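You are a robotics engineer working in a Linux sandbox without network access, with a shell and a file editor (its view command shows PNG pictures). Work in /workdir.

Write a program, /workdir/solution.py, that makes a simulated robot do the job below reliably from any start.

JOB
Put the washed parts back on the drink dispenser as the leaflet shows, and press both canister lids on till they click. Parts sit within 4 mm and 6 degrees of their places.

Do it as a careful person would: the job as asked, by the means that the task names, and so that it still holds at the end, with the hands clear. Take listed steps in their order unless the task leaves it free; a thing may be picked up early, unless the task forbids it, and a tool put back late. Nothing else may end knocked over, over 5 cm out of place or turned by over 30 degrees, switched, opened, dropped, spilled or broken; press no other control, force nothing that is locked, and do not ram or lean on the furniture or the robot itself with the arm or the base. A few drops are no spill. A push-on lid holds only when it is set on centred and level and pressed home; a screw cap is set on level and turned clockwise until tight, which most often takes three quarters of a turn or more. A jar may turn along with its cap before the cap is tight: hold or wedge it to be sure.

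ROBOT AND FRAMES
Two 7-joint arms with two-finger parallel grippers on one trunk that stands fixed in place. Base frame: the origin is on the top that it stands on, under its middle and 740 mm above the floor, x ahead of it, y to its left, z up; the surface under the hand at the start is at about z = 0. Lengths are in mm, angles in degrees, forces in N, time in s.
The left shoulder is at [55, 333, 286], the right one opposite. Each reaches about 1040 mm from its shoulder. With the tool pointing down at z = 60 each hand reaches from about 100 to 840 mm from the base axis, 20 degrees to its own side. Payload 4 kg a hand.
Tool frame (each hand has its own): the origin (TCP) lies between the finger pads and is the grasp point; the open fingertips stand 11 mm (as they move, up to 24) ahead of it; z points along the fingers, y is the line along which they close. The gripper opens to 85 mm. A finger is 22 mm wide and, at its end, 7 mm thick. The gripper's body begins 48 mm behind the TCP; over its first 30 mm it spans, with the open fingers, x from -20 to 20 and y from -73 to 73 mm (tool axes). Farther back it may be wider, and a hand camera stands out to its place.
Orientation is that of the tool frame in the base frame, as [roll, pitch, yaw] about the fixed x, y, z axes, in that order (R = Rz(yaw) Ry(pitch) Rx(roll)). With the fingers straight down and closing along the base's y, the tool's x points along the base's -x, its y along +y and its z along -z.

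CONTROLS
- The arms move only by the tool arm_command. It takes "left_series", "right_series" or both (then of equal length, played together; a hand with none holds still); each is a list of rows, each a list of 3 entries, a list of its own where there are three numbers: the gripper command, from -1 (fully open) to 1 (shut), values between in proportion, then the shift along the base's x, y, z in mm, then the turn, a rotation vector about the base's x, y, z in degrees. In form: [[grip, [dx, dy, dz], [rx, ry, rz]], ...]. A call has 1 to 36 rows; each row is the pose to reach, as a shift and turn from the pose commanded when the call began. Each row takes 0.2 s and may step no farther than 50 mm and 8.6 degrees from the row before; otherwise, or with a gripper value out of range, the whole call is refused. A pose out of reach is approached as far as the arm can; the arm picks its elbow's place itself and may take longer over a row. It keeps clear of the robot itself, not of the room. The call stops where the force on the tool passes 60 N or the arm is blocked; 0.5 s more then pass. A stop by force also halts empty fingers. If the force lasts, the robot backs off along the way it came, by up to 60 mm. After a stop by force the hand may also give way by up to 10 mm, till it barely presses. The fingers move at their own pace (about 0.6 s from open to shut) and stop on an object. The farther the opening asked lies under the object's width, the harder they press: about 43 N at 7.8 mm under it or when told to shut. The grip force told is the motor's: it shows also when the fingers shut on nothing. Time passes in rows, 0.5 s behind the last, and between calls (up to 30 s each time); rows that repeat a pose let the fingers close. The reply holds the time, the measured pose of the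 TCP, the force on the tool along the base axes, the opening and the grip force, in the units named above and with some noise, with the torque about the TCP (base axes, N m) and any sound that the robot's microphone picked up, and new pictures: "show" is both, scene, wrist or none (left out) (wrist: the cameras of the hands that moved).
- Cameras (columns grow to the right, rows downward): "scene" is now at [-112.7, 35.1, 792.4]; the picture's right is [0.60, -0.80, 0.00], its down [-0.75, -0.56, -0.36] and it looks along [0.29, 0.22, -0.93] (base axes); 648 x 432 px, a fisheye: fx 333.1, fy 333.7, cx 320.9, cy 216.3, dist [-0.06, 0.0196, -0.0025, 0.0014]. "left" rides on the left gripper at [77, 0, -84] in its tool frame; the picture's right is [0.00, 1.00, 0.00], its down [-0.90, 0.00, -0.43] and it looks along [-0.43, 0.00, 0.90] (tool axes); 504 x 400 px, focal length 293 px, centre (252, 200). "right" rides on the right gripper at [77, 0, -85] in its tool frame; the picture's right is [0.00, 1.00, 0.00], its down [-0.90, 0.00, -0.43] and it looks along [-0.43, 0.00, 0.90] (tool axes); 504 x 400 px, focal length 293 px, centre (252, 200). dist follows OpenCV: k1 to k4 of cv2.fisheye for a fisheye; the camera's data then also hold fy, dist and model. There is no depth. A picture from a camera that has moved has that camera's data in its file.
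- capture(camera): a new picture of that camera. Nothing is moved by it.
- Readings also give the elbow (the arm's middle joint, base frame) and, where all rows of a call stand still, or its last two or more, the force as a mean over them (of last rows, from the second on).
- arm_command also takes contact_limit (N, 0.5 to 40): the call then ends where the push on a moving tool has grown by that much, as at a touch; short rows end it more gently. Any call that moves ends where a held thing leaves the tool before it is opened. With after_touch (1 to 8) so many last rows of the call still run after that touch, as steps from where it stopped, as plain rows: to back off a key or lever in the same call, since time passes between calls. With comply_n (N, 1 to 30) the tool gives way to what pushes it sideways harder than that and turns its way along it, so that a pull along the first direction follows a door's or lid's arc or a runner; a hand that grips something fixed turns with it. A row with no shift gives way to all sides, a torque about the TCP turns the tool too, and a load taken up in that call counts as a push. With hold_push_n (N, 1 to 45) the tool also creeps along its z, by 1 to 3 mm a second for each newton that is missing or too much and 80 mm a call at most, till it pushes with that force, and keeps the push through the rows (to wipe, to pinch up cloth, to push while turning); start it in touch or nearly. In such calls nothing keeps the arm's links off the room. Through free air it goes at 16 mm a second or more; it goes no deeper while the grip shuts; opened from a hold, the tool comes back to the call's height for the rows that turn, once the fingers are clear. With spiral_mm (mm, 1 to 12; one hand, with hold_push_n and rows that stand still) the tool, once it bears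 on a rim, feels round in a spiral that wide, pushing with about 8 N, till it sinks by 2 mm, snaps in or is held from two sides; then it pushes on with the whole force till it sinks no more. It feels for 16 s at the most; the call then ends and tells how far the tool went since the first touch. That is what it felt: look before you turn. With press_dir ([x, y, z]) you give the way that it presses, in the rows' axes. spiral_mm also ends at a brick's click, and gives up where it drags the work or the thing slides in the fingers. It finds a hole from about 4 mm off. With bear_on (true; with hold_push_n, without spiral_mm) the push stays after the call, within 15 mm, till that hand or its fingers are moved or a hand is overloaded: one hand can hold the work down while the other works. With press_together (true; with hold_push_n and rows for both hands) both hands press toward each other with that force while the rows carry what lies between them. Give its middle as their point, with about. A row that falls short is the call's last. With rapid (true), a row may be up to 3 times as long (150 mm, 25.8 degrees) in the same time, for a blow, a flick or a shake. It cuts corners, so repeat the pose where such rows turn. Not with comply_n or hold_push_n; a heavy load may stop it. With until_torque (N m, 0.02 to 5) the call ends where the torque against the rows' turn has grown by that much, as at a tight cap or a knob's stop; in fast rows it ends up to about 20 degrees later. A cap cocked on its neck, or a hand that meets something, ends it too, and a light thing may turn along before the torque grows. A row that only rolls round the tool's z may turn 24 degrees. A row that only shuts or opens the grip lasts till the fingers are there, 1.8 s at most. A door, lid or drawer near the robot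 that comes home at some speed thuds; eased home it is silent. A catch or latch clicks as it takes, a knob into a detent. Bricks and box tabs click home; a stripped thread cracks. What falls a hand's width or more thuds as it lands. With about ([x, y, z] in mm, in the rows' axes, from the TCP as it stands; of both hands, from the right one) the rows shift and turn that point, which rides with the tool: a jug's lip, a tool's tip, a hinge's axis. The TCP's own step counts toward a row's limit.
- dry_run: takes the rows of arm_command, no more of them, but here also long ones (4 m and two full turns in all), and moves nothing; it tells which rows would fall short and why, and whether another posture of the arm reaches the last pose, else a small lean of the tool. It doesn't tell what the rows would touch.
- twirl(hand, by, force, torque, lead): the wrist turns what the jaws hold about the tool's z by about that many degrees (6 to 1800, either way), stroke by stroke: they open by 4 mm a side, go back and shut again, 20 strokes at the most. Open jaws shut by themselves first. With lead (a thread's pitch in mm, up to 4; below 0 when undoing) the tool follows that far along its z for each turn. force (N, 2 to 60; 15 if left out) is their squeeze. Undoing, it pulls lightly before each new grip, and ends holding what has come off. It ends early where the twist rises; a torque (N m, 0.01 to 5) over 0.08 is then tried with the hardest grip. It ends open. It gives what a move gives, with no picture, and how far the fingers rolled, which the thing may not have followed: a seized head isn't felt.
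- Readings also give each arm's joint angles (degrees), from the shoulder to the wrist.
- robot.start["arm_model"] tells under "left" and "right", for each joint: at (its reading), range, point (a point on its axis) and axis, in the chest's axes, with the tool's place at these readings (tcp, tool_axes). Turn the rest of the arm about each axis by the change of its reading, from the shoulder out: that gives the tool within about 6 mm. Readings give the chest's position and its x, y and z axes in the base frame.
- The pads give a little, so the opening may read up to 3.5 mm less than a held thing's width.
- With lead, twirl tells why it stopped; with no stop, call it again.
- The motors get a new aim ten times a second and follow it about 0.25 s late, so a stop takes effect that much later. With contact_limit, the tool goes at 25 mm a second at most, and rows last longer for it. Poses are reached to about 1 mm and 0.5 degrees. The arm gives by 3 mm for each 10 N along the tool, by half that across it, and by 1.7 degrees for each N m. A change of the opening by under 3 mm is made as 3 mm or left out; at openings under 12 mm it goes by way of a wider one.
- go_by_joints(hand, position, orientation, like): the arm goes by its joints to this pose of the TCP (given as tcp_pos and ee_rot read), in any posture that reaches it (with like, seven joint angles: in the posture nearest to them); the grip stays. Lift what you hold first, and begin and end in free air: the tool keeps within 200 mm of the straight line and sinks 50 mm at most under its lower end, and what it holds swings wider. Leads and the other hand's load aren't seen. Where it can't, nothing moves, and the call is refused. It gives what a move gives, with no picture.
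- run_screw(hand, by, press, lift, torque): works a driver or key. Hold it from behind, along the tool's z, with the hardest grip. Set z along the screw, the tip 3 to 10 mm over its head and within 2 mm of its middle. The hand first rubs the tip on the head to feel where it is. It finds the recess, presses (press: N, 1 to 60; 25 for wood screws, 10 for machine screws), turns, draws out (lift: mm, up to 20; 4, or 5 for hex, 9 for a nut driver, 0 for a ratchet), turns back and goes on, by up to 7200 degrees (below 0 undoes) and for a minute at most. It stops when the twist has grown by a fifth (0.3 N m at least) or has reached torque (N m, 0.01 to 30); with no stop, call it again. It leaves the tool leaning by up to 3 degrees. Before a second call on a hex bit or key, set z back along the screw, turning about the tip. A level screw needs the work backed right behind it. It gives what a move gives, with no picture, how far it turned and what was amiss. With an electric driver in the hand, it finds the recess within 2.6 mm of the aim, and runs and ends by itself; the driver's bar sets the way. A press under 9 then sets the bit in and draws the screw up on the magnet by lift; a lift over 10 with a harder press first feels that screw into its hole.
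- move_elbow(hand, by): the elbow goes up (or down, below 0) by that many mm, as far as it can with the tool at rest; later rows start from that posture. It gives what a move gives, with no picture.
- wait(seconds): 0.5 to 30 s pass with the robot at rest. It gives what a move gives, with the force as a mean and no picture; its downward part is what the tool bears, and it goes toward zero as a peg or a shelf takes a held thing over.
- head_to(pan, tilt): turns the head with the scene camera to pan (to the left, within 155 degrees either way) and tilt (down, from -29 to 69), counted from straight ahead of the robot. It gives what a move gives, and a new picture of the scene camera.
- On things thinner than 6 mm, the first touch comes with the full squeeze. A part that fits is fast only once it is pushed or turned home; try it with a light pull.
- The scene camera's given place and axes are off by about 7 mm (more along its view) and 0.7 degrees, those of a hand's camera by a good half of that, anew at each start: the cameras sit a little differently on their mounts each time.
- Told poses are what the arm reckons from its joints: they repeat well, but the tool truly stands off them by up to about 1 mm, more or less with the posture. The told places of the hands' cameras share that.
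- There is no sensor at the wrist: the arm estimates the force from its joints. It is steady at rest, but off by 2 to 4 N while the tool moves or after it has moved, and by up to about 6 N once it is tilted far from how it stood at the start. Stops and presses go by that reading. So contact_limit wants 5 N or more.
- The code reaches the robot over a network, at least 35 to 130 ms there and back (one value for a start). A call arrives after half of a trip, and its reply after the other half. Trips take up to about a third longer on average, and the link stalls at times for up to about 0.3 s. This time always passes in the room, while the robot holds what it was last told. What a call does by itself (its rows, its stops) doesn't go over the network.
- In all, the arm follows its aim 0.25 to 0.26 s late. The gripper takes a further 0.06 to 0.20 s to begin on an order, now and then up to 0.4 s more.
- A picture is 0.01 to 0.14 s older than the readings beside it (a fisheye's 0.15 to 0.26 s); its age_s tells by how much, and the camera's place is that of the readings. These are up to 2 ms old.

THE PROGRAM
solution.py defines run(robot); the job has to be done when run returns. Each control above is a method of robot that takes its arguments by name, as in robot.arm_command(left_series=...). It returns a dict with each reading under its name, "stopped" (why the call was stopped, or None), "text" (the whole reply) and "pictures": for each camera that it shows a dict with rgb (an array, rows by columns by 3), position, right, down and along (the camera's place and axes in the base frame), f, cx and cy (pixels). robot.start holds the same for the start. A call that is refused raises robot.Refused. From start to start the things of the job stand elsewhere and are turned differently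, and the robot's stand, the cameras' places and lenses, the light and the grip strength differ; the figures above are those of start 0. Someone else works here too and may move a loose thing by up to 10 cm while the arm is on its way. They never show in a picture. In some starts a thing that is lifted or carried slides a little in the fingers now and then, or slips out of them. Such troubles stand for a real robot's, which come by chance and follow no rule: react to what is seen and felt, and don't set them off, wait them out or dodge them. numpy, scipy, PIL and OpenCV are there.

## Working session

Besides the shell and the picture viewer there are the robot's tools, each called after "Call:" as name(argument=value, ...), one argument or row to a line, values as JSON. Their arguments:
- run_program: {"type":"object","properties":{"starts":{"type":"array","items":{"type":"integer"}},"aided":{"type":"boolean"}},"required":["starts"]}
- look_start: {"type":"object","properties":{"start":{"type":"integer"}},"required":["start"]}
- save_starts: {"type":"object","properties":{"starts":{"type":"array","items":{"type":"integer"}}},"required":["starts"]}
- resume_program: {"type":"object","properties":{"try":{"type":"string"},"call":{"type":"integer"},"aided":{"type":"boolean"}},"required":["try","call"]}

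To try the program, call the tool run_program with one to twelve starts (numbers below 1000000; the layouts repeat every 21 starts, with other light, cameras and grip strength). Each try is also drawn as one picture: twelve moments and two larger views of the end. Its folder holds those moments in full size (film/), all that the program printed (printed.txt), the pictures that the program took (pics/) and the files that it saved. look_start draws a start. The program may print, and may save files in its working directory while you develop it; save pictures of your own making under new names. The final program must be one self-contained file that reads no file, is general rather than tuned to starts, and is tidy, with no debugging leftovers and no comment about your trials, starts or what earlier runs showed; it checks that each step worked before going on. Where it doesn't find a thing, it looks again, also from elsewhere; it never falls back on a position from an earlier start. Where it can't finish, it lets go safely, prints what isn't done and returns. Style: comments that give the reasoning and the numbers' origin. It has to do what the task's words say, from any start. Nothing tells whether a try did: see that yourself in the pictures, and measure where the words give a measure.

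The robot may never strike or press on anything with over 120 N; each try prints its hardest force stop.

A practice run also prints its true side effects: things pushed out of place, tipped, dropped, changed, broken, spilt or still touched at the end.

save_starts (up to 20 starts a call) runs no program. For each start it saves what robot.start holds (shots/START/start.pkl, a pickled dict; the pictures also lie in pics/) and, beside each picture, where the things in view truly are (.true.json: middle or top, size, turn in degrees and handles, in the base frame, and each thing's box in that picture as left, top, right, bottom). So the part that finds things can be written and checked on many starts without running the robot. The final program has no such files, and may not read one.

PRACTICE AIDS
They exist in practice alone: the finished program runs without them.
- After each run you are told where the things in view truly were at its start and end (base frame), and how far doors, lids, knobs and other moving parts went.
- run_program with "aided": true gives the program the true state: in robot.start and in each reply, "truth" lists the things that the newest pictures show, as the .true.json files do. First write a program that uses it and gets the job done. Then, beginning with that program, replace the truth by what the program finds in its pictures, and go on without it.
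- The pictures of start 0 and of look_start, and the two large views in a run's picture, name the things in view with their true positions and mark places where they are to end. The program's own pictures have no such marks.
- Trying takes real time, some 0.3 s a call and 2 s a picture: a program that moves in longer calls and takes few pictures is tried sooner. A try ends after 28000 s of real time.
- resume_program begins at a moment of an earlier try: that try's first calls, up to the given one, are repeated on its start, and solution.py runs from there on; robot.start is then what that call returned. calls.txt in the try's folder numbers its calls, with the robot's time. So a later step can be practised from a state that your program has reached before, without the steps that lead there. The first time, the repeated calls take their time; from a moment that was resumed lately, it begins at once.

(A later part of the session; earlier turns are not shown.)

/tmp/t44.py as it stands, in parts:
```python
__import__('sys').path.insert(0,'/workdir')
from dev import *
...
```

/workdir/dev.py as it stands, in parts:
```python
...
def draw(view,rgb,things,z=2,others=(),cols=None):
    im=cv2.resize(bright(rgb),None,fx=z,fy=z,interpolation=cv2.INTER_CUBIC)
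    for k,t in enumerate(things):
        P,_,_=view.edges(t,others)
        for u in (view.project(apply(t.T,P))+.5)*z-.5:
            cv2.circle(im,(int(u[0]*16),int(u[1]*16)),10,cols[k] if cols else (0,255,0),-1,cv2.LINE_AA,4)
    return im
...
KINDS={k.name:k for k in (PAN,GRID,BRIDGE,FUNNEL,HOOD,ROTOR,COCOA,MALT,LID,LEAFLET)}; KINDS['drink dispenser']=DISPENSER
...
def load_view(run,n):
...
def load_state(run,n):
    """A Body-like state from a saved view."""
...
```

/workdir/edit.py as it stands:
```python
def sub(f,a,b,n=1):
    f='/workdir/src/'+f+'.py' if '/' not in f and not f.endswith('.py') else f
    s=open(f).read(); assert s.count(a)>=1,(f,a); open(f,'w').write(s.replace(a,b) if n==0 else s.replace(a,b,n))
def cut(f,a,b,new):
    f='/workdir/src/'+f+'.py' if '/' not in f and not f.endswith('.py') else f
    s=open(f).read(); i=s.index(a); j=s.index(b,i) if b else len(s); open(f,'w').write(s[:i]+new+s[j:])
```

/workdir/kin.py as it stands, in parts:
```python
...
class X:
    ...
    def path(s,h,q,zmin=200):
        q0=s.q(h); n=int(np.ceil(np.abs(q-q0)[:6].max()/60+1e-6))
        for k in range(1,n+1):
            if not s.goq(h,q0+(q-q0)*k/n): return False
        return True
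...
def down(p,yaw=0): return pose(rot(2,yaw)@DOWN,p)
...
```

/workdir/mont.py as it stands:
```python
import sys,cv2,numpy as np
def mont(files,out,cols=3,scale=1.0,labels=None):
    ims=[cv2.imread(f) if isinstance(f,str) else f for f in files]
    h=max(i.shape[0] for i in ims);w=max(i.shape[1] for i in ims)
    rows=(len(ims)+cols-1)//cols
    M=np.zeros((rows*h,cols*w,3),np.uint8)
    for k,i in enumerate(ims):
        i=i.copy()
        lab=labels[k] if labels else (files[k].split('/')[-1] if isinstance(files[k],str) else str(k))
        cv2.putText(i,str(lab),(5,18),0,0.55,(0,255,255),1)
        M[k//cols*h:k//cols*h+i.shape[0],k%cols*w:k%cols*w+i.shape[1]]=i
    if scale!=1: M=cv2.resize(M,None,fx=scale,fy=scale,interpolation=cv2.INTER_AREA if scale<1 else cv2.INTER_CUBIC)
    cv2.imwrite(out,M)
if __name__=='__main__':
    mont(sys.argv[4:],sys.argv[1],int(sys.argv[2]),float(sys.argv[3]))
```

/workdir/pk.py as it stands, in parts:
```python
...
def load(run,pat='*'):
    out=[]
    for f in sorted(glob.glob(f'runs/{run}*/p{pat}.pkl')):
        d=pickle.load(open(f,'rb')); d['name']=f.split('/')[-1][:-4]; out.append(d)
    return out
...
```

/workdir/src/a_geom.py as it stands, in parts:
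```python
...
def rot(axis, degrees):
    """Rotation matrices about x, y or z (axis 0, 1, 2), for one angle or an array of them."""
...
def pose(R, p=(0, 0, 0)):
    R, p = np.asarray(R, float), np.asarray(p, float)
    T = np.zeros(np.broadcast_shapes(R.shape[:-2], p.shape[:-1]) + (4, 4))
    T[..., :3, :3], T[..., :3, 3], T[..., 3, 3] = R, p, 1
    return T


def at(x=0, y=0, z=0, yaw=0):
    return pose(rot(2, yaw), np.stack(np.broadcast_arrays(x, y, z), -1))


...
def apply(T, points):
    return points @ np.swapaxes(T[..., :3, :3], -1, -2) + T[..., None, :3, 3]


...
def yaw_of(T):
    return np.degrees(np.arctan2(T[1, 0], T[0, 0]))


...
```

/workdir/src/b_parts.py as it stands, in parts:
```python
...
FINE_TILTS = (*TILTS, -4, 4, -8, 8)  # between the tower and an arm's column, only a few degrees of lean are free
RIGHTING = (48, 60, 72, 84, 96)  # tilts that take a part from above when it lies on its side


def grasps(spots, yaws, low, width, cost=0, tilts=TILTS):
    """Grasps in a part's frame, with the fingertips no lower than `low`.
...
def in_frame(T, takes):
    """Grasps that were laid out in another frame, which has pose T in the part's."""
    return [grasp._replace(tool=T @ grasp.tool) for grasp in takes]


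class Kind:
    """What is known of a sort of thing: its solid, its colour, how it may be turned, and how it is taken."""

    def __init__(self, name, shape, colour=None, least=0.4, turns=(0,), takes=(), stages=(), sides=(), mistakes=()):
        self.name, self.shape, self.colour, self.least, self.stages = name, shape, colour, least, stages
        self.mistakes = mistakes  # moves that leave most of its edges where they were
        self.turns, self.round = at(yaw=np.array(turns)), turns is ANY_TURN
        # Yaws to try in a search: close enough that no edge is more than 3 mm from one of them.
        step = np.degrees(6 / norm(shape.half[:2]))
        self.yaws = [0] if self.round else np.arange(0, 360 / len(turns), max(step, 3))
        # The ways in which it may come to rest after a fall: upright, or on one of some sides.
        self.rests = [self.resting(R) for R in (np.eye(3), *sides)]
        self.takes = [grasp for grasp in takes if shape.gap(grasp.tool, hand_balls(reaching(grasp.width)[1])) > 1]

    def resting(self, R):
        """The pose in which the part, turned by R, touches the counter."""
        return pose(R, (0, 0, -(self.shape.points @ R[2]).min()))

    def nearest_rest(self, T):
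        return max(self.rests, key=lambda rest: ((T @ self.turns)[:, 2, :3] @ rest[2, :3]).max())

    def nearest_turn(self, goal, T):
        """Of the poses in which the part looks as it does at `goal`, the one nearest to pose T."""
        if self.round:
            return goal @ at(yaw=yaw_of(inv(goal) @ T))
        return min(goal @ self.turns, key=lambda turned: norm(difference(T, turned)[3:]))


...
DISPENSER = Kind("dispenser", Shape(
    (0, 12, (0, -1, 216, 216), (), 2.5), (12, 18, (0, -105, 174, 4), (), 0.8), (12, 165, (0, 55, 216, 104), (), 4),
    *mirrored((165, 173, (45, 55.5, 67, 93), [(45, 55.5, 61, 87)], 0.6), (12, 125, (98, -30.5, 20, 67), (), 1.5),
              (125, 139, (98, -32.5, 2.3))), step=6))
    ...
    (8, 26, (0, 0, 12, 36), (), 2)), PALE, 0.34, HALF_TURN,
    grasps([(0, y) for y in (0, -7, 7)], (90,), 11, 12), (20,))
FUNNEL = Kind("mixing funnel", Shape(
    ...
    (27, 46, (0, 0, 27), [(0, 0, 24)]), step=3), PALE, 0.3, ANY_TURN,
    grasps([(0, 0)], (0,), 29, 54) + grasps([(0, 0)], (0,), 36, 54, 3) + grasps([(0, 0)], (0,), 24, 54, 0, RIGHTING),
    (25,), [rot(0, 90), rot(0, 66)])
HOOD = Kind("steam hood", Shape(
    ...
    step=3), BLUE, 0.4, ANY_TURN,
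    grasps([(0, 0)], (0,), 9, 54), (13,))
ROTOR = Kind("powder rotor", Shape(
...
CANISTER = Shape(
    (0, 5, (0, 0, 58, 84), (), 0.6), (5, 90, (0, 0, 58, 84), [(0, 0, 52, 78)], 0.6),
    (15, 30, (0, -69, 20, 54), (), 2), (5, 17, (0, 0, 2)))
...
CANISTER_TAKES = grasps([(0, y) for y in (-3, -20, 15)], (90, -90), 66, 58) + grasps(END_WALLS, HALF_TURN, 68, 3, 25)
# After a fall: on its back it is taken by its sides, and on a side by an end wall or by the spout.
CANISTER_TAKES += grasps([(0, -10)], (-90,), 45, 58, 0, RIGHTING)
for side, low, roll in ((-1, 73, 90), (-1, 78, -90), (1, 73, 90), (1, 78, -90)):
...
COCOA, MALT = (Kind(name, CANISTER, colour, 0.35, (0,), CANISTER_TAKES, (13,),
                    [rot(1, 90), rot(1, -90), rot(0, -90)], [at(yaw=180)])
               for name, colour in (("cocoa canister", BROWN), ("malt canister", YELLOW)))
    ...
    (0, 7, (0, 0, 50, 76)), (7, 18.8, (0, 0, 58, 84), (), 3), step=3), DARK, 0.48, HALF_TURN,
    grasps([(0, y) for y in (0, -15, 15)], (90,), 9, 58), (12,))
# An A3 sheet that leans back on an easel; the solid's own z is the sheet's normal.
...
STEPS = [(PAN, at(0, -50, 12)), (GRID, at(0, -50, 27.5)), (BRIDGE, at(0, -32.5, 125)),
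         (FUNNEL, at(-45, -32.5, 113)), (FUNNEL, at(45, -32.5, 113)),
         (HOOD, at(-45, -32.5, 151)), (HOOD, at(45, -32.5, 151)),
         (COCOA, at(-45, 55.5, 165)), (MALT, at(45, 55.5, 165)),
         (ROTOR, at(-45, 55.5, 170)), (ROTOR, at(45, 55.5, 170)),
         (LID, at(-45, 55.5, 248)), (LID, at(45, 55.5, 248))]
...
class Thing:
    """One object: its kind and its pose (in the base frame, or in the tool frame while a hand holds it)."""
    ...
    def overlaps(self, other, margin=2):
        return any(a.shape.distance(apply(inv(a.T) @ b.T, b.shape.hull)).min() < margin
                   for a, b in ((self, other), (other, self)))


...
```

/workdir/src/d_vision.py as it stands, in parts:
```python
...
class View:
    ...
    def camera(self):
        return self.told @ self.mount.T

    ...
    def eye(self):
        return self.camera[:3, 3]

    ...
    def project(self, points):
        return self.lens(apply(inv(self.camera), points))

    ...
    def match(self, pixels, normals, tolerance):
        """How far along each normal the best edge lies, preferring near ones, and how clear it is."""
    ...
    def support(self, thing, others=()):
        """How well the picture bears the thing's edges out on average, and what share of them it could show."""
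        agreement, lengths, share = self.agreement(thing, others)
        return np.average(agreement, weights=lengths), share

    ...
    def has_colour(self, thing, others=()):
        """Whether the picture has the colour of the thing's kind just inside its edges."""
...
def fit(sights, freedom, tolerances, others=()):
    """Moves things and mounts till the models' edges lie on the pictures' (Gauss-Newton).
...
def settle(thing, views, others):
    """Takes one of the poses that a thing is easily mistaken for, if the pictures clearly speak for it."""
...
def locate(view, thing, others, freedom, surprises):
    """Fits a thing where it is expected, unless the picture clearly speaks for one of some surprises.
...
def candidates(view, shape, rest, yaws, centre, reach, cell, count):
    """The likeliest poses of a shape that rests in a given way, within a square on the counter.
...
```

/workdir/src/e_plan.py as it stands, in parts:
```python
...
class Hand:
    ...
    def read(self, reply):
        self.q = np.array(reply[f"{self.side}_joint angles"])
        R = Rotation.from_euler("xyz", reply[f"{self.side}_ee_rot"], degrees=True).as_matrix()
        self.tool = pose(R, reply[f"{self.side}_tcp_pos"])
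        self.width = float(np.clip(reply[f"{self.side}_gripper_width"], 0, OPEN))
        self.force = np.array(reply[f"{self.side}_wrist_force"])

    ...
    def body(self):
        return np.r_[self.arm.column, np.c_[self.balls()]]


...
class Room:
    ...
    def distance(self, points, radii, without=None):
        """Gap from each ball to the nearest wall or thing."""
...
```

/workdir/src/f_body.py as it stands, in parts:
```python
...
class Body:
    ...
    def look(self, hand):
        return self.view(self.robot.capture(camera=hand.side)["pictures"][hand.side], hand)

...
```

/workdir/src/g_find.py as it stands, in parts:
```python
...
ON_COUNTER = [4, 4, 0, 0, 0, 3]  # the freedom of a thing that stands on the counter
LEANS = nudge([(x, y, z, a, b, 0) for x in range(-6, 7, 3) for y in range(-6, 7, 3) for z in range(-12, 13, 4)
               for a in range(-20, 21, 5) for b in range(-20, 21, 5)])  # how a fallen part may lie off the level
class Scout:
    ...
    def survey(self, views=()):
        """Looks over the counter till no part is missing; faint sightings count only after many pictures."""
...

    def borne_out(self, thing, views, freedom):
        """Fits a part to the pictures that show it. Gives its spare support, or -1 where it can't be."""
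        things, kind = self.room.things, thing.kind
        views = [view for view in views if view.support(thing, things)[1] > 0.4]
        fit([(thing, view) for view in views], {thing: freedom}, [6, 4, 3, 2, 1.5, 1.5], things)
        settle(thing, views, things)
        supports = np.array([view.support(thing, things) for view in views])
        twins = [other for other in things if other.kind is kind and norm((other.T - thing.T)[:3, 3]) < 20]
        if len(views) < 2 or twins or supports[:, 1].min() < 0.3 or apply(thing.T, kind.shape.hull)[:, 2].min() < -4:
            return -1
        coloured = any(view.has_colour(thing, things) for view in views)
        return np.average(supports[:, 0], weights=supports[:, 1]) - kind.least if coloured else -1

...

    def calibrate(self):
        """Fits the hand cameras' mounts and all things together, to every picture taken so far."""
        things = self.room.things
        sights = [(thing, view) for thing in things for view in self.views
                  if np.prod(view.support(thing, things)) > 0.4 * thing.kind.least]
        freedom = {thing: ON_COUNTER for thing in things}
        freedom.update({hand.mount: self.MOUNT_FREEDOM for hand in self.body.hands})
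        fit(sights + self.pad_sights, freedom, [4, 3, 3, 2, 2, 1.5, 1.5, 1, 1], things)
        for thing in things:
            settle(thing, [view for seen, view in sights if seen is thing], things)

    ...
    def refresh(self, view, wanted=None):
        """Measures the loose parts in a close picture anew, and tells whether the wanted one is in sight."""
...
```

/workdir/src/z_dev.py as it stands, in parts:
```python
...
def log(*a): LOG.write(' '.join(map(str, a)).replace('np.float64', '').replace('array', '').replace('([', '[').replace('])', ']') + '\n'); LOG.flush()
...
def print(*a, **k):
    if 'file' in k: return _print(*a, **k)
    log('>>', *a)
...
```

```bash
cd /workdir; nproc; cat build.sh; cat edit.py; cat /tmp/t44.py | head -50; mkdir -p /tmp/src_v4b && cp src/*.py /tmp/src_v4b/
cat > /tmp/cases.py <<'E'
import glob,re,pickle,sys
sys.path.insert(0,'/workdir')
from dev import *
cases=[]
for f in sorted(glob.glob('/workdir/runs/0[2-9]*_start*/log.txt')):
    run=f.split('/')[-2]
    if int(run[:3])<26: continue
    L=open(f).read().split('\n')
    for i,l in enumerate(L):
        m=re.match(r'>> the (.*) slipped out$',l)
        if not m: continue
        ns=[];res=None
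        for x in L[i+1:]:
            if x.startswith('  view'): ns.append(int(x.split()[1]))
            if x.startswith('fallen'): res=x; keep=list(ns)
            if x.startswith(('PLAN','>> ')): break
        if res is None: continue
        try: v=load_view(run,keep[0])
        except Exception as e: continue
        cases.append((run,m.group(1),keep,ns,res))
pickle.dump(cases,open('/tmp/cases.pkl','wb'))
for c in cases: print(c[0],c[1],c[2],re.sub(r'\s+',' ',c[4])[:120])
E
python3 /tmp/cases.py
```

```text
2
#!/bin/sh
cd /workdir
if [ "$1" = final ]; then cat src/[a-y]_*.py > solution.py; else cat src/[a-z]_*.py > solution.py; fi
python3 -m py_compile solution.py
def sub(f,a,b,n=1):
    f='/workdir/src/'+f+'.py' if '/' not in f and not f.endswith('.py') else f
    s=open(f).read(); assert s.count(a)>=1,(f,a); open(f,'w').write(s.replace(a,b) if n==0 else s.replace(a,b,n))
def cut(f,a,b,new):
    f='/workdir/src/'+f+'.py' if '/' not in f and not f.endswith('.py') else f
    s=open(f).read(); i=s.index(a); j=s.index(b,i) if b else len(s); open(f,'w').write(s[:i]+new+s[j:])
__import__('sys').path.insert(0,'/workdir')
from dev import *
from multiprocessing import Pool
# stress: the wanted part lies on its side; is there a plan?
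class J(Job):
    def __init__(s,room,H): s.room=room; s.body=type('B',(),dict(hands=H))
    def take(s,plan): s.first=plan
    def deliver(s,h,way,goal): s.place=goal(); return s.first.thing
names=sys.argv[3].split(',')
def one(n):
    rng=np.random.default_rng(n+int(sys.argv[2]))
    st=pickle.load(open(f'shots/{n}/start.pkl','rb')); H=[Hand(st,s) for s in ('left','right')]; H[0].other,H[1].other=H[1],H[0]
    room=Room(); room.things=[t for t in layout(n) if t.kind is not DISPENSER]+[true_D(n)]; room.floor=0
    room.dispenser=room.things[-1]; job=J(room,H); out=[]
    for kind,seat in STEPS:
        c=[t for t in room.things if t.kind is kind and t.seat is None]; goal=room.dispenser.T@seat
        if not c: t=Thing(kind,goal); t.seat=seat; room.things.append(t); continue
        t=c[0]; T0=t.T
        for r,rest in enumerate(kind.rests[1:] if any(x in kind.name for x in names) else ()):
            for _ in range(80):
                u=rng.uniform(0,1)**2; p=T0[:2,3]*(1-u)+goal[:2,3]*u+rng.normal(0,45,2)
                t.T=at(*p,0,rng.uniform(0,360))@rest
                P=apply(t.T,t.shape.hull)
                if room.distance(P,0,t).min()>5 and norm(P[:,None,:2]-[(0,0),(55,333),(55,-333)],axis=2).min()>65: break
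            else: continue
            t1=time.time(); T1=t.T; room.close=CLOSE; how='direct'
            p=job.plan([t],goal,kind.stages[0])
            if not p:
                can=False
                for h in H:
                    for g in kind.takes:
                        if not can: can=np.isfinite(room.postures(h,T1@kind.turns@g.tool,reaching(g.width),t)[1]).any()
                how='notake'
                if can:
                    try: job.relay(t,goal); how='relay' if t.T[2,2]>0.9 else 'turn'; p=job.first
                    except Trouble as e: how='fail'
            out.append((kind.name,r,how,time.time()-t1,n,T1[:2,3],p and round(float(np.degrees(np.arccos(-p.grasp.tool[2,2]))))))
        t.T=goal; t.seat=seat
    return out
with Pool(2) as p: R=sum(p.map(one,eval(sys.argv[1]),1),[])
from collections import Counter
for k in dict.fromkeys((r[0].split()[-1],r[1]) for r in R):
    S=[r for r in R if (r[0].split()[-1],r[1])==k]
    print(k,dict(Counter(r[2] for r in S)),'tilts',dict(Counter(r[6] for r in S)),'time',np.percentile([r[3] for r in S],[50,100]))
for r in R:
    if r[2] in ('fail','notake') or r[3]>60: print(r)
026_start35 steam hood [61, 62] fallen 8.3s 0.3 ([360.4, 849.6, 0. ], [0.0, -0.0, 1.0], ([-0.6, -0.4, 0. , -0. ], 0))
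026_start35 steam hood [67, 68] fallen 7.0s 0.29 ([379. , 830.2, -0. ], [0.0, 0.0, 1.0], ([-0. , -0.8, -0. , 0. ], 0))
026_start41 cup grid [21, 22] fallen 33.6s 0.26 ([150.1, 38.4, 0. ], [0.0, -0.0, 1.0], ([ 0.1, -0.6, 0. , 0.1], 0))
026_start42 malt canister [76, 77] fallen 20.8s 0.29 ([218. , 521.8, -0. ], [0.0, 0.0, 1.0], ([-0.5, 0.6, -0. , 0. ], 0))
026_start42 malt canister [82, 83] fallen 32.1s 0.36 ([584.2, 353.8, 28.1], [-0.37, 0.93, 0.01], ([ 56.1, -7. , 28.1, 106.1], 90))
026_start45 cocoa canister [72, 73] fallen 23.4s 0.24 ([300.5, 800.8, -0. ], [-0.0, 0.0, 1.0], ([-0.2, 0.2, -0. , 0.4], 0))
026_start45 canister lid [147, 148] fallen 4.3s 0.34 ([207.9, 74.1, -0. ], [-0.0, 0.0, 1.0], ([-0.1, 0.1, -0. , 0.2], 0))
027_start48 mixing funnel [34, 35] fallen 12.3s 0.35 ([600.4, 699.3, -0. ], [-0.0, 0.0, 1.0], ([-0.6, -0.7, -0. , 0. ], 0))
027_start48 cocoa canister [76, 77, 78] fallen 94.1s 0.2 ([464.8, 534. , -0. ], [-0.0, 0.0, 1.0], ([-0.1, -0.6, -0. , 0.7], 0))
027_start48 malt canister [92, 93] fallen 81.3s 0.33 ([285.6, 783.9, -0. ], [0.0, -0.0, 1.0], ([-0.2, -0.3, -0. , -0.3], 0))
027_start48 powder rotor [106, 107] fallen 11.7s 0.25 ([416.4, 808.2, 21. ], [-0.75, 0.64, -0.15], ([ 27.4, -23.8, 41. , -25.9], 99))
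027_start49 mixing funnel [44, 45, 46] fallen 17.0s 0.22 ([ 12. , 831.5, 15.6], [0.93, 0.01, 0.36], ([-22. , 0.5, 29.6, 0.4], 66))
027_start49 cocoa canister [83, 84] fallen 89.4s 0.22 ([152.1, 948.9, -0. ], [0.0, -0.0, 1.0], ([-0.5, -0.3, -0. , 0. ], 0))
027_start49 malt canister [97, 98] fallen 73.4s 0.34 ([466., 805., -0.], [-0.0, -0.0, 1.0], ([-0.2, -0.7, -0. , 0.1], 0))
027_start49 powder rotor [112, 113] fallen 17.4s 0.2 ([ 129. , 1097.8, 24. ], [0.2, 0.95, -0.22], ([ -7. , -34.2, 44. , -26.7], 99))
027_start50 mixing funnel [41, 42, 43] fallen 12.9s 0.24 ([510.5, 769.5, -0. ], [-0.0, 0.0, 1.0], ([-0.5, 0.5, -0. , 0. ], 0))
027_start50 cocoa canister [78, 79, 80] fallen 46.8s 0.3 ([466.1, 852.6, 28. ], [0.71, -0.71, -0.01], ([-55.6, -13. , 28. , 106.9], 90))
027_start51 mixing funnel [35, 36, 37] fallen 14.0s 0.22 ([295.3, 731.1, 16.5], [-0.69, -0.61, 0.4], ([16.3, 15.1, 35.5, 1.1], 66))
027_start51 mixing funnel [41, 42] fallen 14.4s 0.36 ([289.9, 744.6, -0. ], [0.0, 0.0, 1.0], ([-0.1, -0.4, -0. , -0. ], 0))
027_start51 cocoa canister [80, 81] fallen 72.1s 0.27 ([305.1, 504.1, -0. ], [0.0, 0.0, 1.0], ([-0.2, 0.2, -0. , -0.2], 0))
027_start51 malt canister [94, 95] fallen 83.3s 0.34 ([454.7, 603.9, -0. ], [-0.0, -0.0, 1.0], ([-0.3, 0. , -0. , -0.3], 0))
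027_start51 powder rotor [107, 108] fallen 11.4s 0.23 ([610. , 649.1, 22. ], [-0.04, 0.98, -0.17], ([ 1. , -34.9, 42. , -25.8], 99))
027_start52 mixing funnel [34, 35, 36, 37, 38, 39] fallen 3.2s 0.0 None
027_start53 mixing funnel [43, 44] fallen 15.1s 0.36 ([196.3, 982.2, 0. ], [0.0, 0.0, 1.0], ([ 0.3, -0.8, 0. , -0. ], 0))
027_start53 cocoa canister [79, 80] fallen 18.2s 0.22 ([220.4, 889. , 27.7], [-0.36, 0.93, 0.01], ([ 56.5, -9.6, 27.7, 107.5], 90))
028_start54 malt canister [78, 79] fallen 36.8s 0.34 ([187.6, 746.4, -0. ], [0.0, -0.0, 1.0], ([ 0.2, -0.2, -0. , -0.3], 0))
028_start54 powder rotor [91, 92] fallen 13.6s 0.23 ([292.7, 742.4, 0. ], [0.0, 0.0, 1.0], ([-0.3, 0.4, 0. , -0.8], 0))
028_start56 malt canister [72, 73, 74, 75] fallen 34.8s 0.08 ([364.8, 745.8, 26.1], [1.0, -0.06, 0.04], ([-18.8, -29.8, 26.1, 77.1], 90))
028_start57 malt canister [75, 76] fallen 43.2s 0.22 ([453.7, 693.4, 26.1], [0.46, 0.89, 0.01], ([ 31.3, -55.3, 26.1, 118.7], 90))
028_start60 malt canister [78, 79] fallen 51.8s 0.31 ([576. , 516.9, -0. ], [0.0, -0.0, 1.0], ([ 0.2, 1.4, -0. , 0.2], 0))
028_start60 powder rotor [92, 93, 94] fallen 9.7s 0.14 ([618.7, 481.9, 0. ], [-0.0, -0.0, 1.0], ([2.7, 0.9, 0. , 2.6], 0))
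029_start56 mixing funnel [33, 34, 35] fallen 18.0s 0.23 ([404.1, 813.9, 0. ], [-0.0, 0.0, 1.0], ([ 1.1, 1.9, 0. , -0. ], 0))
029_start56 cocoa canister [110, 111, 112, 113, 114] fallen 9.5s 0.11 ([494.6, 329.2, 0. ], [0.0, 0.0, 1.0], ([-2.1, -0.5, 0. , 0.2], 0))
029_start56 malt canister [126, 127, 128, 129] fallen 30.9s 0.09 ([423.3, 637.2, 41.2], [0.43, -0.9, 0.01], ([-28.9, 65.2, 41.2, -0.6], 90))
029_start56 powder rotor [149, 150] fallen 4.6s 0.14 ([328.9, 931.3, 0. ], [0.0, -0.0, 1.0], ([ 1.9, 0.3, 0. , -1.6], 0))
029_start57 mixing funnel [36, 37, 38] fallen 13.5s 0.11 ([133.7, 584.3, 17.2], [-0.57, -0.78, 0.27], ([15.7, 20.3, 36.2, -0.9], 66))
029_start57 cocoa canister [267, 268] fallen 17.9s 0.19 ([528.8, 509.5, -0. ], [0.0, 0.0, 1.0], ([ 0. , 0.1, -0. , 0.3], 0))
029_start57 malt canister [280, 281] fallen 25.1s 0.22 ([490.3, 657.3, 28.1], [0.73, 0.69, 0.01], ([ 11.6, -55.8, 28.1, 109. ], 90))
029_start57 powder rotor [299, 300, 301] fallen 5.9s 0.25 ([142.4, 861.8, 24.5], [-0.7, -0.68, -0.24], ([25.4, 26.8, 44.5, 23.2], 99))
029_start60 mixing funnel [40, 41, 42] fallen 17.7s 0.34 ([250.5, 862.4, -0. ], [0.0, 0.0, 1.0], ([ 0.5, 0.4, -0. , -0. ], 0))
029_start60 cocoa canister [80, 81] fallen 25.3s 0.23 ([346.5, 480.3, -0. ], [-0.0, -0.0, 1.0], ([ 0.5, 0.2, -0. , 0.2], 0))
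029_start60 malt canister [93, 94, 95] fallen 34.0s 0.29 ([596.8, 499. , 0. ], [-0.0, -0.0, 1.0], ([ 1.1, 0.4, 0. , -0.4], 0))
029_start60 powder rotor [107, 108] fallen 2.8s 0.12 ([621.6, 566.3, 22.7], [0.45, 0.88, -0.18], ([-14.4, -31.7, 42.7, -27. ], 99))
030_start61 canister lid [123, 124] fallen 5.4s 0.35 ([417.3, 175.9, -0. ], [-0.0, 0.0, 1.0], ([ 0.3, 0.9, -0. , -0. ], 0))
030_start63 malt canister [84, 85] fallen 19.5s 0.33 ([201.5, 588.9, 27.6], [-0.44, 0.9, 0.01], ([36.1, -2.1, 27.6, 77. ], 90))
030_start64 canister lid [112, 113] fallen 6.1s 0.22 ([ 447.6, -135.6, 21.4], [-0.43, 0.08, 0.9], ([-50.4, 100.4, 21.4, 60.5], 0))
030_start66 cup grid [23, 24] fallen 19.9s 0.33 ([329.5, 378.1, -0. ], [-0.0, 0.0, 1.0], ([ 0.5, -0.9, -0. , -0.2], 0))
038_start13 powder rotor [25, 26] fallen 8.4s 0.25 ([582.2, 463.7, 21. ], [0.97, 0.16, -0.15], ([-34.8, -6.3, 41. , -26. ], 99))
038_start13 powder rotor [30, 31] fallen 7.2s 0.27 ([590.2, 366.2, 21.5], [0.86, 0.49, -0.16], ([-30.8, -17.8, 41.5, 25.4], 99))
038_start13 powder rotor [35, 36, 37] fallen 7.7s 0.09 ([398.1, 514.1, 42.7], [0.97, -0.03, -0.24], ([-32.9, -12.9, 62.7, -21.7], 99))
038_start13 powder rotor [60, 61] fallen 5.4s 0.17 ([499.1, 482.8, 22.2], [0.98, -0.12, -0.17], ([-34.9, 3.8, 42.2, 25.8], 99))
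038_start3 malt canister [18, 19] fallen 25.9s 0.35 ([477.7, 903.8, -0. ], [0.0, -0.0, 1.0], ([-1. , 0.7, -0. , 0.4], 0))
038_start3 malt canister [24, 25] fallen 43.3s 0.32 ([466.3, 891.5, -0. ], [-0.0, -0.0, 1.0], ([-0.7, 0.3, -0. , -0.2], 0))
038_start3 malt canister [30, 31] fallen 35.0s 0.32 ([450.8, 891.8, -0. ], [-0.0, -0.0, 1.0], ([-0.5, 0.8, -0. , -0.1], 0))
038_start3 powder rotor [43, 44] fallen 12.4s 0.22 ([226.6, 965.8, 23.5], [-0.02, 0.98, -0.18], ([ -0.4, -36.2, 43.5, -26.1], 99))
038_start3 powder rotor [70, 71] fallen 7.5s 0.28 ([345.7, 947.1, 20.7], [0.69, -0.71, -0.16], ([-25.3, 26.1, 40.7, 26.4], 99))
038_start6 powder rotor [24, 25] fallen 9.0s 0.24 ([464.7, 816.2, 19.1], [0.45, 0.88, -0.15], ([-16.3, -29.8, 39.1, 26.6], 99))
038_start6 powder rotor [55, 56] fallen 5.7s 0.26 ([628.2, 868.6, 19. ], [0.85, 0.5, -0.16], ([-29.8, -15.4, 39. , 26.8], 99))
038_start6 powder rotor [72, 73, 74] fallen 7.6s 0.13 ([471.7, 502.1, -0. ], [0.0, -0.0, 1.0], ([ 0.7, 2.1, -0. , 1.2], 0))
038_start9 powder rotor [32, 33] fallen 10.5s 0.24 ([707.2, 590.2, 22.1], [0.82, -0.55, -0.16], ([-29.8, 21.2, 42.1, 26.4], 99))
038_start9 powder rotor [66, 67] fallen 7.4s 0.26 ([568. , 463.9, -0. ], [0.0, -0.0, 1.0], ([ 1. , -0.1, -0. , 1. ], 0))
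039_start13 powder rotor [24, 25] fallen 10.3s 0.2 ([613.4, 417.2, 21.5], [0.98, 0.06, -0.17], ([-35.6, -2.8, 41.5, 26. ], 99))
039_start13 powder rotor [52, 53] fallen 5.0s 0.26 ([506.4, 541.2, -0. ], [-0.0, -0.0, 1.0], ([ 0.4, 0.2, -0. , 0.8], 0))
039_start18 powder rotor [32, 33] fallen 6.6s 0.22 ([616.6, 486.6, 0. ], [0.0, -0.0, 1.0], ([-0.4, -1.4, 0. , -1.2], 0))
039_start18 powder rotor [46, 47] fallen 9.8s 0.24 ([523.5, 524.4, 0. ], [0.0, -0.0, 1.0], ([ 0.5, -0.6, 0. , 1.1], 0))
039_start3 powder rotor [24, 25, 26] fallen 16.2s 0.21 ([122.1, 924.4, -0. ], [0.0, -0.0, 1.0], ([-0.9, 0.4, -0. , -0.6], 0))
039_start3 powder rotor [41, 42, 43] fallen 9.4s 0.16 ([ 329.9, 1014.7, -0. ], [0.0, -0.0, 1.0], ([-1.1, 0.7, -0. , 3.8], 0))
039_start4 powder rotor [28, 29] fallen 9.6s 0.17 ([247.7, 852.2, 0. ], [0.0, -0.0, 1.0], ([ 0.7, -0.8, 0. , -0.1], 0))
039_start4 powder rotor [42, 43, 44, 45, 46] fallen 13.4s 0.19 ([ 146.8, 1171.8, 0. ], [0.0, -0.0, 1.0], ([-0.2, -1.2, 0. , 1.9], 0))
040_start10 powder rotor [23, 24] fallen 15.5s 0.2 ([402.5, 590.5, -0. ], [-0.0, -0.0, 1.0], ([ 0.5, 0.5, -0. , 0.7], 0))
040_start10 powder rotor [38, 39] fallen 9.0s 0.22 ([594.4, 542.7, 22. ], [0.82, -0.54, -0.18], ([-29.6, 19.7, 42. , 25.5], 99))
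040_start13 malt canister [18, 19] fallen 49.3s 0.32 ([459.5, 687. , -0. ], [-0.0, -0.0, 1.0], ([-0.7, 0.6, -0. , 0. ], 0))
040_start13 powder rotor [31, 32] fallen 6.8s 0.21 ([608.5, 459.1, 21.7], [0.99, -0.03, -0.17], ([-35.5, 0.1, 41.7, -25.8], 99))
040_start13 powder rotor [57, 58] fallen 8.1s 0.18 ([489.6, 322.3, 23.2], [-0.1, -0.98, -0.16], ([ 3.6, 36.3, 43.2, -25.8], 99))
040_start16 cocoa canister [15, 16] fallen 28.9s 0.28 ([532.6, 866.4, 1.3], [-0.0, -0.0, 1.0], ([1. , 0.2, 1.3, 0. ], 0))
040_start16 cocoa canister [20, 21] fallen 33.0s 0.32 ([479.7, 801. , 0. ], [-0.0, -0.0, 1.0], ([ 1.3, 0.6, 0. , -0.5], 0))
040_start16 cocoa canister [26, 27] fallen 16.8s 0.26 ([319.6, 802.1, -0. ], [-0.0, -0.0, 1.0], ([ 0.6, 0.6, -0. , 0.3], 0))
040_start16 powder rotor [50, 51, 52, 53, 54] fallen 6.3s 0.0 None
040_start16 powder rotor [68, 69, 70] fallen 6.2s 0.14 ([345.9, 801.4, -0. ], [-0.0, -0.0, 1.0], ([ 0.9, 1.4, -0. , 3.3], 0))
040_start16 powder rotor [86, 87, 88] fallen 9.7s 0.2 ([467.1, 985.7, 21.6], [-0.72, -0.67, -0.17], ([28.1, 25.7, 41.6, 26.6], 99))
040_start3 powder rotor [24, 25] fallen 21.1s 0.27 ([155.2, 935.7, -0. ], [-0.0, -0.0, 1.0], ([-0.8, -0.3, -0. , -0.5], 0))
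040_start3 powder rotor [30, 31] fallen 7.4s 0.25 ([ 73.4, 925.2, 21.5], [-0.67, -0.73, -0.16], ([23.4, 26.2, 41.5, 26.6], 99))
040_start3 powder rotor [35, 36] fallen 9.7s 0.28 ([161.9, 898.2, 0. ], [-0.0, -0.0, 1.0], ([-0.1, -0.8, 0. , 0.2], 0))
040_start3 powder rotor [51, 52] fallen 4.7s 0.16 ([ 257.6, 1009.4, 22.9], [-0.76, 0.63, -0.18], ([ 26.6, -23.6, 42.9, 25.9], 99))
041_start9 steam hood [62, 63] fallen 6.7s 0.32 ([496.1, 557.4, -0. ], [-0.0, -0.0, 1.0], ([ 1.1, 0.4, -0. , -0. ], 0))
041_start9 powder rotor [99, 100] fallen 9.6s 0.21 ([570. , 673.2, 19.4], [-0.86, 0.48, -0.15], ([ 31. , -15.8, 39.4, -25.9], 99))
044_start210 drip pan [10, 11] fallen 13.9s 0.21 ([221.3, -84. , 0. ], [0.0, 0.0, 1.0], ([1.3, 0. , 0. , 0.3], 0))
044_start210 bowl bridge [35, 36] fallen 21.7s 0.4 ([553.1, 2.1, 11.5], [-0.47, 0.03, 0.88], ([111.1, -43.9, 11.5, -16.2], 0))
044_start210 bowl bridge [43, 44] fallen 21.3s 0.23 ([419.5, 96. , -0. ], [0.0, 0.0, 1.0], ([-0.5, 0. , -0. , 0.2], 0))
044_start210 powder rotor [99, 100, 101, 102, 103, 104] fallen 15.4s 0.0 None
044_start211 steam hood [64, 65] fallen 10.5s 0.21 ([ 243.7, -302.5, 0. ], [0.0, 0.0, 1.0], ([ 0.7, -0.5, 0. , 0. ], 0))
044_start211 cocoa canister [85, 86] fallen 61.4s 0.28 ([412.7, -72.5, 146.4], [-0.0, 1.0, -0.0], ([ 206.7, 160.9, 146.4, -125.8], 90))
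044_start212 drip pan [9, 10, 11, 12, 13, 14] fallen 49.1s 0.0 None
044_start213 mixing funnel [41, 42] fallen 85.0s 0.32 ([269.3, 705.9, 62.9], [-1.0, 0.01, 0.03], ([-65.7, -98.1, 5.9, -0.1], 132))
044_start214 steam hood [63, 64, 65, 66] fallen 17.9s 0.28 ([237.9, 741.7, -0. ], [-0.0, -0.0, 1.0], ([-0.1, -0.3, -0. , -0. ], 0))
044_start214 malt canister [96, 97] fallen 163.0s 0.38 ([ 73.5, 665.7, 27.3], [-0.97, 0.25, 0.03], ([ 37.8, 39.6, 27.3, 103. ], 90))
044_start214 powder rotor [108, 109] fallen 8.3s 0.15 ([191.9, 775. , 20.9], [-0.94, 0.3, -0.16], ([ 33.9, -11. , 40.9, -25.1], 99))
044_start214 powder rotor [128, 129] fallen 12.3s 0.23 ([241.3, 943.7, 0. ], [-0.0, -0.0, 1.0], ([ 0.3, -0.3, 0. , 0.2], 0))
044_start215 drip pan [11, 12] fallen 27.4s 0.15 ([336.6, 32.4, 7.5], [-0.13, 0.11, 0.99], ([ 2.6, -2.6, 7.5, -0.7], 11))
044_start215 steam hood [57, 58, 59, 60, 61, 62] fallen 5.9s 0.0 None
044_start216 steam hood [56, 57, 58, 59, 60, 61] fallen 12.7s 0.0 None
044_start217 cup grid [22, 23] fallen 38.7s 0.31 ([290.9, 390.9, 14.4], [0.16, -0.06, 0.99], ([-1.1, 0.9, 14.4, 0.6], 10))
044_start217 bowl bridge [34, 35] fallen 12.4s 0.16 ([224.8, 429.6, -0. ], [-0.0, 0.0, 1.0], ([-0.2, -0.4, -0. , -0.1], 0))
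044_start217 mixing funnel [63, 64] fallen 33.4s 0.35 ([509.9, 862.4, -0. ], [0.0, 0.0, 1.0], ([-0.1, -0.6, -0. , -0. ], 0))
044_start217 steam hood [77, 78] fallen 10.7s 0.3 ([404.6, 938.7, -0. ], [-0.0, -0.0, 1.0], ([ 0.6, -0.3, -0. , 0. ], 0))
044_start217 powder rotor [113, 114] fallen 22.3s 0.14 ([163.9, 755.7, 24.1], [0.55, 0.81, -0.21], ([-19.1, -29.3, 44.1, -25.4], 99))
044_start217 canister lid [158, 159] fallen 5.4s 0.39 ([441.1, 409.6, -0. ], [-0.0, -0.0, 1.0], ([ 0.1, 0.6, -0. , 0.3], 0))
044_start218 cup grid [17, 18] fallen 53.4s 0.37 ([352.6, 403.9, 0. ], [-0.0, -0.0, 1.0], ([ 0.6, -0.1, 0. , 0.4], 0))
044_start218 bowl bridge [32, 33, 34, 35, 36, 37] fallen 23.9s 0.0 None
044_start219 drip pan [13, 14] fallen 30.1s 0.26 ([263.6, -65.3, -0. ], [0.0, 0.0, 1.0], ([ 0.6, -0.3, -0. , 0. ], 0))
044_start219 mixing funnel [46, 47] fallen 35.2s 0.37 ([310.1, 726.6, 0. ], [-0.0, -0.0, 1.0], ([ 0.1, -0.4, 0. , -0. ], 0))
044_start219 powder rotor [104, 105] fallen 15.2s 0.25 ([312.5, 765.1, -0. ], [-0.0, -0.0, 1.0], ([ 0.5, 0.1, -0. , 1.8], 0))
044_start219 canister lid [118, 119] fallen 11.8s 0.37 ([452.8, 164.1, 0. ], [-0.0, -0.0, 1.0], ([-0.2, 0.1, 0. , 0.5], 0))
```

```bash
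cd /workdir; cat > /tmp/replay.py <<'E'
import sys,pickle,time
sys.path.insert(0,'/workdir')
from dev import *
from multiprocessing import Pool
cases=pickle.load(open('/tmp/cases.pkl','rb'))
def one(c):
    run,name,keep,ns,res=c
    kind=KINDS[name]; b=load_state(run,ns[0]); sc=b.scout
    views=[load_view(run,n) for n in ns[:int(os.environ.get('NV',6))]]
    v0=views[0]; prev=None
    for n in range(ns[0]-1,max(ns[0]-8,0),-1):
        p=load_view(run,n)
        if p.held is not None and p.held.kind is kind: prev=inv(p.tool)@p.held.T; break
        if p.side==v0.side: 
            c_=[t for t in p.things if t.kind is kind and t.seat is None]
            if c_: prev=inv(p.tool)@min(c_,key=lambda t:norm((t.T-p.tool)[:3,3])).T; break
    lost=Thing(kind,v0.tool@(prev if prev is not None else np.eye(4)))
    used=[]
    def tour(vs,centre=None):
        for v in views: used.append(v); yield v,None
    sc.tour=tour; b.look=lambda h:v0; sc.survey=lambda *a:[]
    seat=[s for k,s in STEPS if k is kind][0]
    t0=time.time(); t=sc.recover(lost,seat); dt=time.time()-t0
    truths=[x for v in views for x in (v.truth or []) if x['name']==name]
    out=f'{run} {name} v{ns[0]} {len(used)}/{len(keep)} views {dt:.0f}s '
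    if t is None: return ('NONE',out)
    mid=apply(t.T,t.shape.middle)[0]; tilt=np.degrees(np.arccos(np.clip(t.T[2,2],-1,1)))
    if not truths: return ('?',out+f'{mid} {tilt:.0f}')
    x=min(truths,key=lambda x:norm(x['centre']-mid)); e=norm(x['centre']-mid)
    return ('ok' if e<7 and abs(tilt-x['tilt'])<8 else 'BAD',out+f'{mid} tilt {tilt:.0f} true {x["centre"]} {x["tilt"]}')
if __name__=='__main__':
    sel=[c for c in cases if re.search(sys.argv[1],c[0]+' '+c[1])]
    with Pool(2) as p:
        for r in p.imap(one,sel,1): print(*r,flush=True)
E
python3 - <<'E'
from edit import *
sub('b_parts','''RIGHTING = (48, 60, 72, 84, 96)  # tilts that take a part from above when it lies on its side
''','''RIGHTING = (48, 60, 72, 84, 96)  # tilts that take a part from above when it lies on its side
ON_END, OVER = rot(0, 90), rot(0, 180)  # turns of a part that has fallen: a quarter, and upside down
''')
sub('b_parts','''class Kind:
''','''def overturned(height, yaw, low, width):
    """Grasps of a part that lies upside down; those that lean can lay it on its side, to be taken anew."""
    return in_frame(pose(OVER, (0, 0, height)), grasps([(0, 0)], (yaw,), low, width, 30, (0, -42, 42, -52, 52)))


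class Kind:
''')
sub('b_parts','''        # The ways in which it may come to rest after a fall: upright, or on one of some sides.''','''        # The ways in which it may come to rest after a fall, from upright to upside down.''')
sub('b_parts','''    grasps([(0, y) for y in (0, -7, 7)], (90,), 11, 12), (20,))''','''    grasps([(0, y) for y in (0, -7, 7)], (90,), 11, 12) + grasps([(0, 0)], (90,), 11, 12, 10, RIGHTING[1:]),
    (20,), [ON_END])''')
sub('b_parts','''    grasps([(0, 0)], (0,), 29, 54) + grasps([(0, 0)], (0,), 36, 54, 3) + grasps([(0, 0)], (0,), 24, 54, 0, RIGHTING),
    (25,), [rot(0, 90), rot(0, 66)])''','''    grasps([(0, 0)], (0,), 29, 54) + grasps([(0, 0)], (0,), 36, 54, 3) + grasps([(0, 0)], (0,), 24, 54, 0, RIGHTING)
    + overturned(46, 0, 6, 54), (25,), [rot(0, 66), ON_END, OVER])''')
sub('b_parts','''    grasps([(0, 0)], (0,), 9, 54), (13,))''','''    grasps([(0, 0)], (0,), 9, 54) + grasps([(0, 0)], (0,), 5, 54, 10, RIGHTING) + overturned(20, 0, 4.5, 54),
    (13,), [ON_END, OVER])''')
sub('b_parts','''# After a fall: on its back it is taken by its sides, and on a side by an end wall or by the spout.
CANISTER_TAKES += grasps([(0, -10)], (-90,), 45, 58, 0, RIGHTING)''','''# After a fall: on its back or its mouth it is taken by its sides, and on a side by an end wall or by the spout.
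CANISTER_TAKES += grasps([(0, -10)], (-90,), 45, 58, 0, RIGHTING) + overturned(90, 90, 45, 58)''')
sub('b_parts','''[rot(1, 90), rot(1, -90), rot(0, -90)], [at(yaw=180)])''','''[rot(1, 90), rot(1, -90), rot(0, -90), OVER], [at(yaw=180)])''')
sub('b_parts','''    grasps([(0, y) for y in (0, -15, 15)], (90,), 9, 58), (12,))''','''    grasps([(0, y) for y in (0, -15, 15)], (90,), 9, 58) + grasps([(0, 0)], (90,), 5, 58, 10, RIGHTING)
    + overturned(18.8, 90, 4.5, 58), (12,), [ON_END, OVER])''')

cut('g_find','    def borne_out','    def calibrate','''    def possible(self, thing):
        """Whether a part can rest as it seems to: on the counter or on something, and not inside anything."""
        things, lowest = self.room.things, apply(thing.T, thing.shape.hull)[:, 2].min()
        twin = any(other.kind is thing.kind and norm((other.T - thing.T)[:3, 3]) < 15 for other in things)
        borne = lowest < 10 or any(thing.overlaps(other, 12) for other in things)
        return borne and lowest > -4 and not twin and not any(thing.overlaps(other, -6) for other in things)

    def borne_out(self, thing, views, freedom):
        """Fits a part to the pictures that show it. Gives its spare support, or -1 where it can't be."""
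        things, kind = self.room.things, thing.kind
        views = [view for view in views if view.support(thing, things)[1] > 0.4]
        fit([(thing, view) for view in views], {thing: freedom}, [6, 4, 3, 2, 1.5, 1.5], things)
        settle(thing, views, things)
        supports = np.array([view.support(thing, things) for view in views])
        if len(views) < 2 or supports[:, 1].min() < 0.3 or not self.possible(thing):
            return -1
        coloured = any(view.has_colour(thing, things) for view in views)
        return np.average(supports[:, 0], weights=supports[:, 1]) - kind.least if coloured else -1

    def fallen_in(self, view, views, kind, centre, reach, levels):
        """The best fit, to two or more pictures, of what one suggests: a part that may lean or lie on any side."""
        things, found = self.room.things, [(0, None)]
        for level, rest in itertools.product(levels, kind.rests):
            yaws = kind.yaws if kind.round and abs(rest[2, 2]) > 0.99 or rest is kind.rests[0] else range(0, 360, 8)
            for score, T in candidates(view, kind.shape, at(z=level) @ rest, yaws, centre[:2], reach, 3, 3):
                flat, free = Thing(kind, T), Thing(kind, T)
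                if score > 0.08 and view.support(flat, things)[1] > 0.4:
                    locate(view, free, things, [3] * 6, [(T @ LEANS, [3] * 6, 0)])
                    worth = self.borne_out(free, views, [6] * 6)
                    if free.T[2, 2] > 0.9 and not any(free.overlaps(other, 8) for other in things):
                        free.T = at(*free.T[:2, 3], 0, yaw_of(free.T))  # there is nothing for it to lean on
                        worth = self.borne_out(free, views, ON_COUNTER)
                    found.append((worth, free))
                    if flat.loose:  # a free fit always gains a little, so it has to be clearly better
                        found.append((self.borne_out(flat, views, ON_COUNTER) + 0.05, flat))
        return max(found, key=lambda item: item[0])

    def levels_under(self, place, seat):
        """The heights at which a part may come to rest that falls from a place."""
        levels = {0, 28}  # the counter and the low parts
        for thing in self.room.things:
            if thing.shape.distance(apply(inv(thing.T), np.r_[place[:2], thing.T[2, 3]]))[0] < 40:
                if thing.kind is DISPENSER:
                    levels |= {12, 133, 165, round(seat[2, 3])}  # its foot, bridge and tower, and the part's seat
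                elif thing.shape is CANISTER:
                    levels.add(round(thing.T[2, 3]) + 90)
        return levels

    def recover(self, lost, seat):
        """Looks for a part that fell or was moved, from where it last was outward; gives it unless it stood far off."""
        kind, place = lost.kind, lost.T[:3, 3]
        hand = min(self.body.hands, key=lambda hand: norm(hand.tool[:3, 3] - place))
        views, found, levels = [], [(0, None)], self.levels_under(place, seat)
        for view, _ in itertools.islice(self.tour([self.body.look(hand)], place), 6):
            views.append(view)
            self.refresh(view)
            found += [self.fallen_in(view, views, kind, place, 150, levels) for view in views[-2:] if len(views) > 1]
            worth, thing = max(found, key=lambda item: item[0])
            if worth > 0.16 - 0.025 * len(views) and thing:
                self.room.things.append(thing)
                return thing
        missing = self.missing(self.room.things).count(kind)
        views += self.survey()
        for view in views * (self.missing(self.room.things).count(kind) == missing):  # it may have rolled far
            along = view.camera[:3, 2]
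            worth, thing = self.fallen_in(view, views, kind, view.eye - along * view.eye[2] / along[2], 240, [0])
            if worth > 0.08:
                self.room.things.append(thing)
                return thing
        return None

''')
E
python3 -c "
from dev import *
for k in KINDS.values(): print(k.name,len(k.takes),[(round(float(r[2,2]),2),round(float(r[2,3]),1)) for r in k.rests])
"; (time python3 /tmp/replay.py '044_start21[01358]|044_start216|hood|lid') 2>&1 | cut -c1-170
```

```text
drip pan 142 [(1.0, -0.0)]
cup grid 143 [(1.0, -0.0)]
bowl bridge 30 [(1.0, -0.0), (0.0, 28.0)]
mixing funnel 28 [(1.0, -0.0), (0.41, 16.4), (0.0, 27.0), (-1.0, 46.0)]
steam hood 19 [(1.0, -0.0), (0.0, 27.0), (-1.0, 20.0)]
powder rotor 78 [(1.0, -0.0), (-0.18, 21.8)]
cocoa canister 107 [(1.0, -0.0), (0.0, 29.0), (0.0, 29.0), (0.0, 42.0), (-1.0, 90.0)]
malt canister 107 [(1.0, -0.0), (0.0, 29.0), (0.0, 29.0), (0.0, 42.0), (-1.0, 90.0)]
canister lid 37 [(1.0, -0.0), (0.0, 42.0), (-1.0, 18.8)]
leaflet 0 [(1.0, 3.0)]
dispenser 0 [(1.0, -0.0)]
dispenser 0 [(1.0, -0.0)]
ok 026_start35 steam hood v61 2/2 views 22s [360.3 849.6  10. ] tilt 0 true [361.0, 850.0, 10.0] 0
ok 026_start35 steam hood v67 2/2 views 15s [378.9 830.2  10. ] tilt 0 true [379.0, 831.0, 10.0] 0
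ok 026_start45 canister lid v147 2/2 views 18s [207.9  74.1   9.4] tilt 0 true [208.0, 74.0, 10.0] 0
ok 030_start61 canister lid v123 2/2 views 21s [417.3 175.9   9.4] tilt 0 true [417.0, 175.0, 10.0] 0
BAD 030_start64 canister lid v112 2/2 views 45s [ 472.2 -149.1   33.8] tilt 18 true [498.0, -236.0, 10.0] 0
ok 041_start9 steam hood v62 2/2 views 13s [496.1 557.4  10. ] tilt 0 true [495.0, 557.0, 10.0] 0
ok 044_start210 drip pan v10 2/2 views 16s [220.4 -84.2  12. ] tilt 0 true [220.0, -84.0, 12.0] 0
ok 044_start210 bowl bridge v35 2/2 views 21s [441.8  46.1  13. ] tilt 0 true [442.0, 46.0, 13.0] 0
ok 044_start210 bowl bridge v43 2/2 views 17s [419.5  96.   13. ] tilt 0 true [420.0, 96.0, 13.0] 0
ok 044_start210 powder rotor v99 2/6 views 12s [350.9 366.2 291.8] tilt 0 true [351.0, 366.0, 292.0] 0
ok 044_start211 steam hood v64 2/2 views 22s [ 243.7 -302.5   10. ] tilt 0 true [243.0, -302.0, 10.0] 0
NONE 044_start211 cocoa canister v85 2/2 views 60s 
NONE 044_start213 mixing funnel v41 2/2 views 78s 
ok 044_start214 steam hood v63 4/4 views 153s [237.8 741.7  10. ] tilt 0 true [238.0, 742.0, 10.0] 0
ok 044_start215 drip pan v11 2/2 views 14s [335.3  33.5  18.8] tilt 9 true [334.0, 35.0, 22.0] 11
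ok 044_start215 steam hood v57 6/6 views 158s [224.2 567.4  25.3] tilt 89 true [225.0, 567.0, 27.0] 90
NONE 044_start216 steam hood v56 6/6 views 139s 
ok 044_start217 steam hood v77 2/2 views 13s [404.6 938.7  10. ] tilt 0 true [404.0, 939.0, 10.0] 0
ok 044_start217 canister lid v158 2/2 views 13s [441.1 409.6   9.4] tilt 0 true [441.0, 409.0, 10.0] 0
ok 044_start218 cup grid v17 2/2 views 29s [352.6 403.9  10.5] tilt 0 true [352.0, 404.0, 11.0] 0
BAD 044_start218 bowl bridge v32 6/6 views 100s [203.7 645.4  54.9] tilt 91 true [56.0, 657.0, 16.0] 5
ok 044_start219 canister lid v118 2/2 views 8s [452.8 164.    9.4] tilt 0 true [453.0, 164.0, 10.0] 0

real	8m54.560s
user	14m58.432s
sys	1m39.294s
```

```bash
cd /workdir; cat > /tmp/show.py <<'E'
import sys; sys.path.insert(0,'/tmp'); sys.path.insert(0,'/workdir')
from dev import *
def crop(run,n,c,things,r=90,z=2.5):
    v=load_view(run,n); u=v.project(np.array(c,float)[None])[0].astype(int)
    im=draw(v,v.rgb,things,z=2,others=v.things); im=np.pad(im,((4*r,4*r),(4*r,4*r),(0,0)))[2*u[1]+2*r:2*u[1]+6*r,2*u[0]+2*r:2*u[0]+6*r]
    return im
E
python3 - <<'E'
import sys; sys.path.insert(0,'/tmp')
from show import *
ims=[];L=[]
for run,ns,c in (('030_start64',(112,113),(485,-190,20)),('044_start218',(32,33,34,35,36,37),(130,650,20))):
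    for n in ns:
        im=crop(run,n,c,[],r=110)
        if im.shape[0]==440 and im.shape[1]==440: ims.append(im); L.append(f'{run} {n}')
mont(ims,'v/m.png',4,0.8,L)
E
```

```text
(no output)
```

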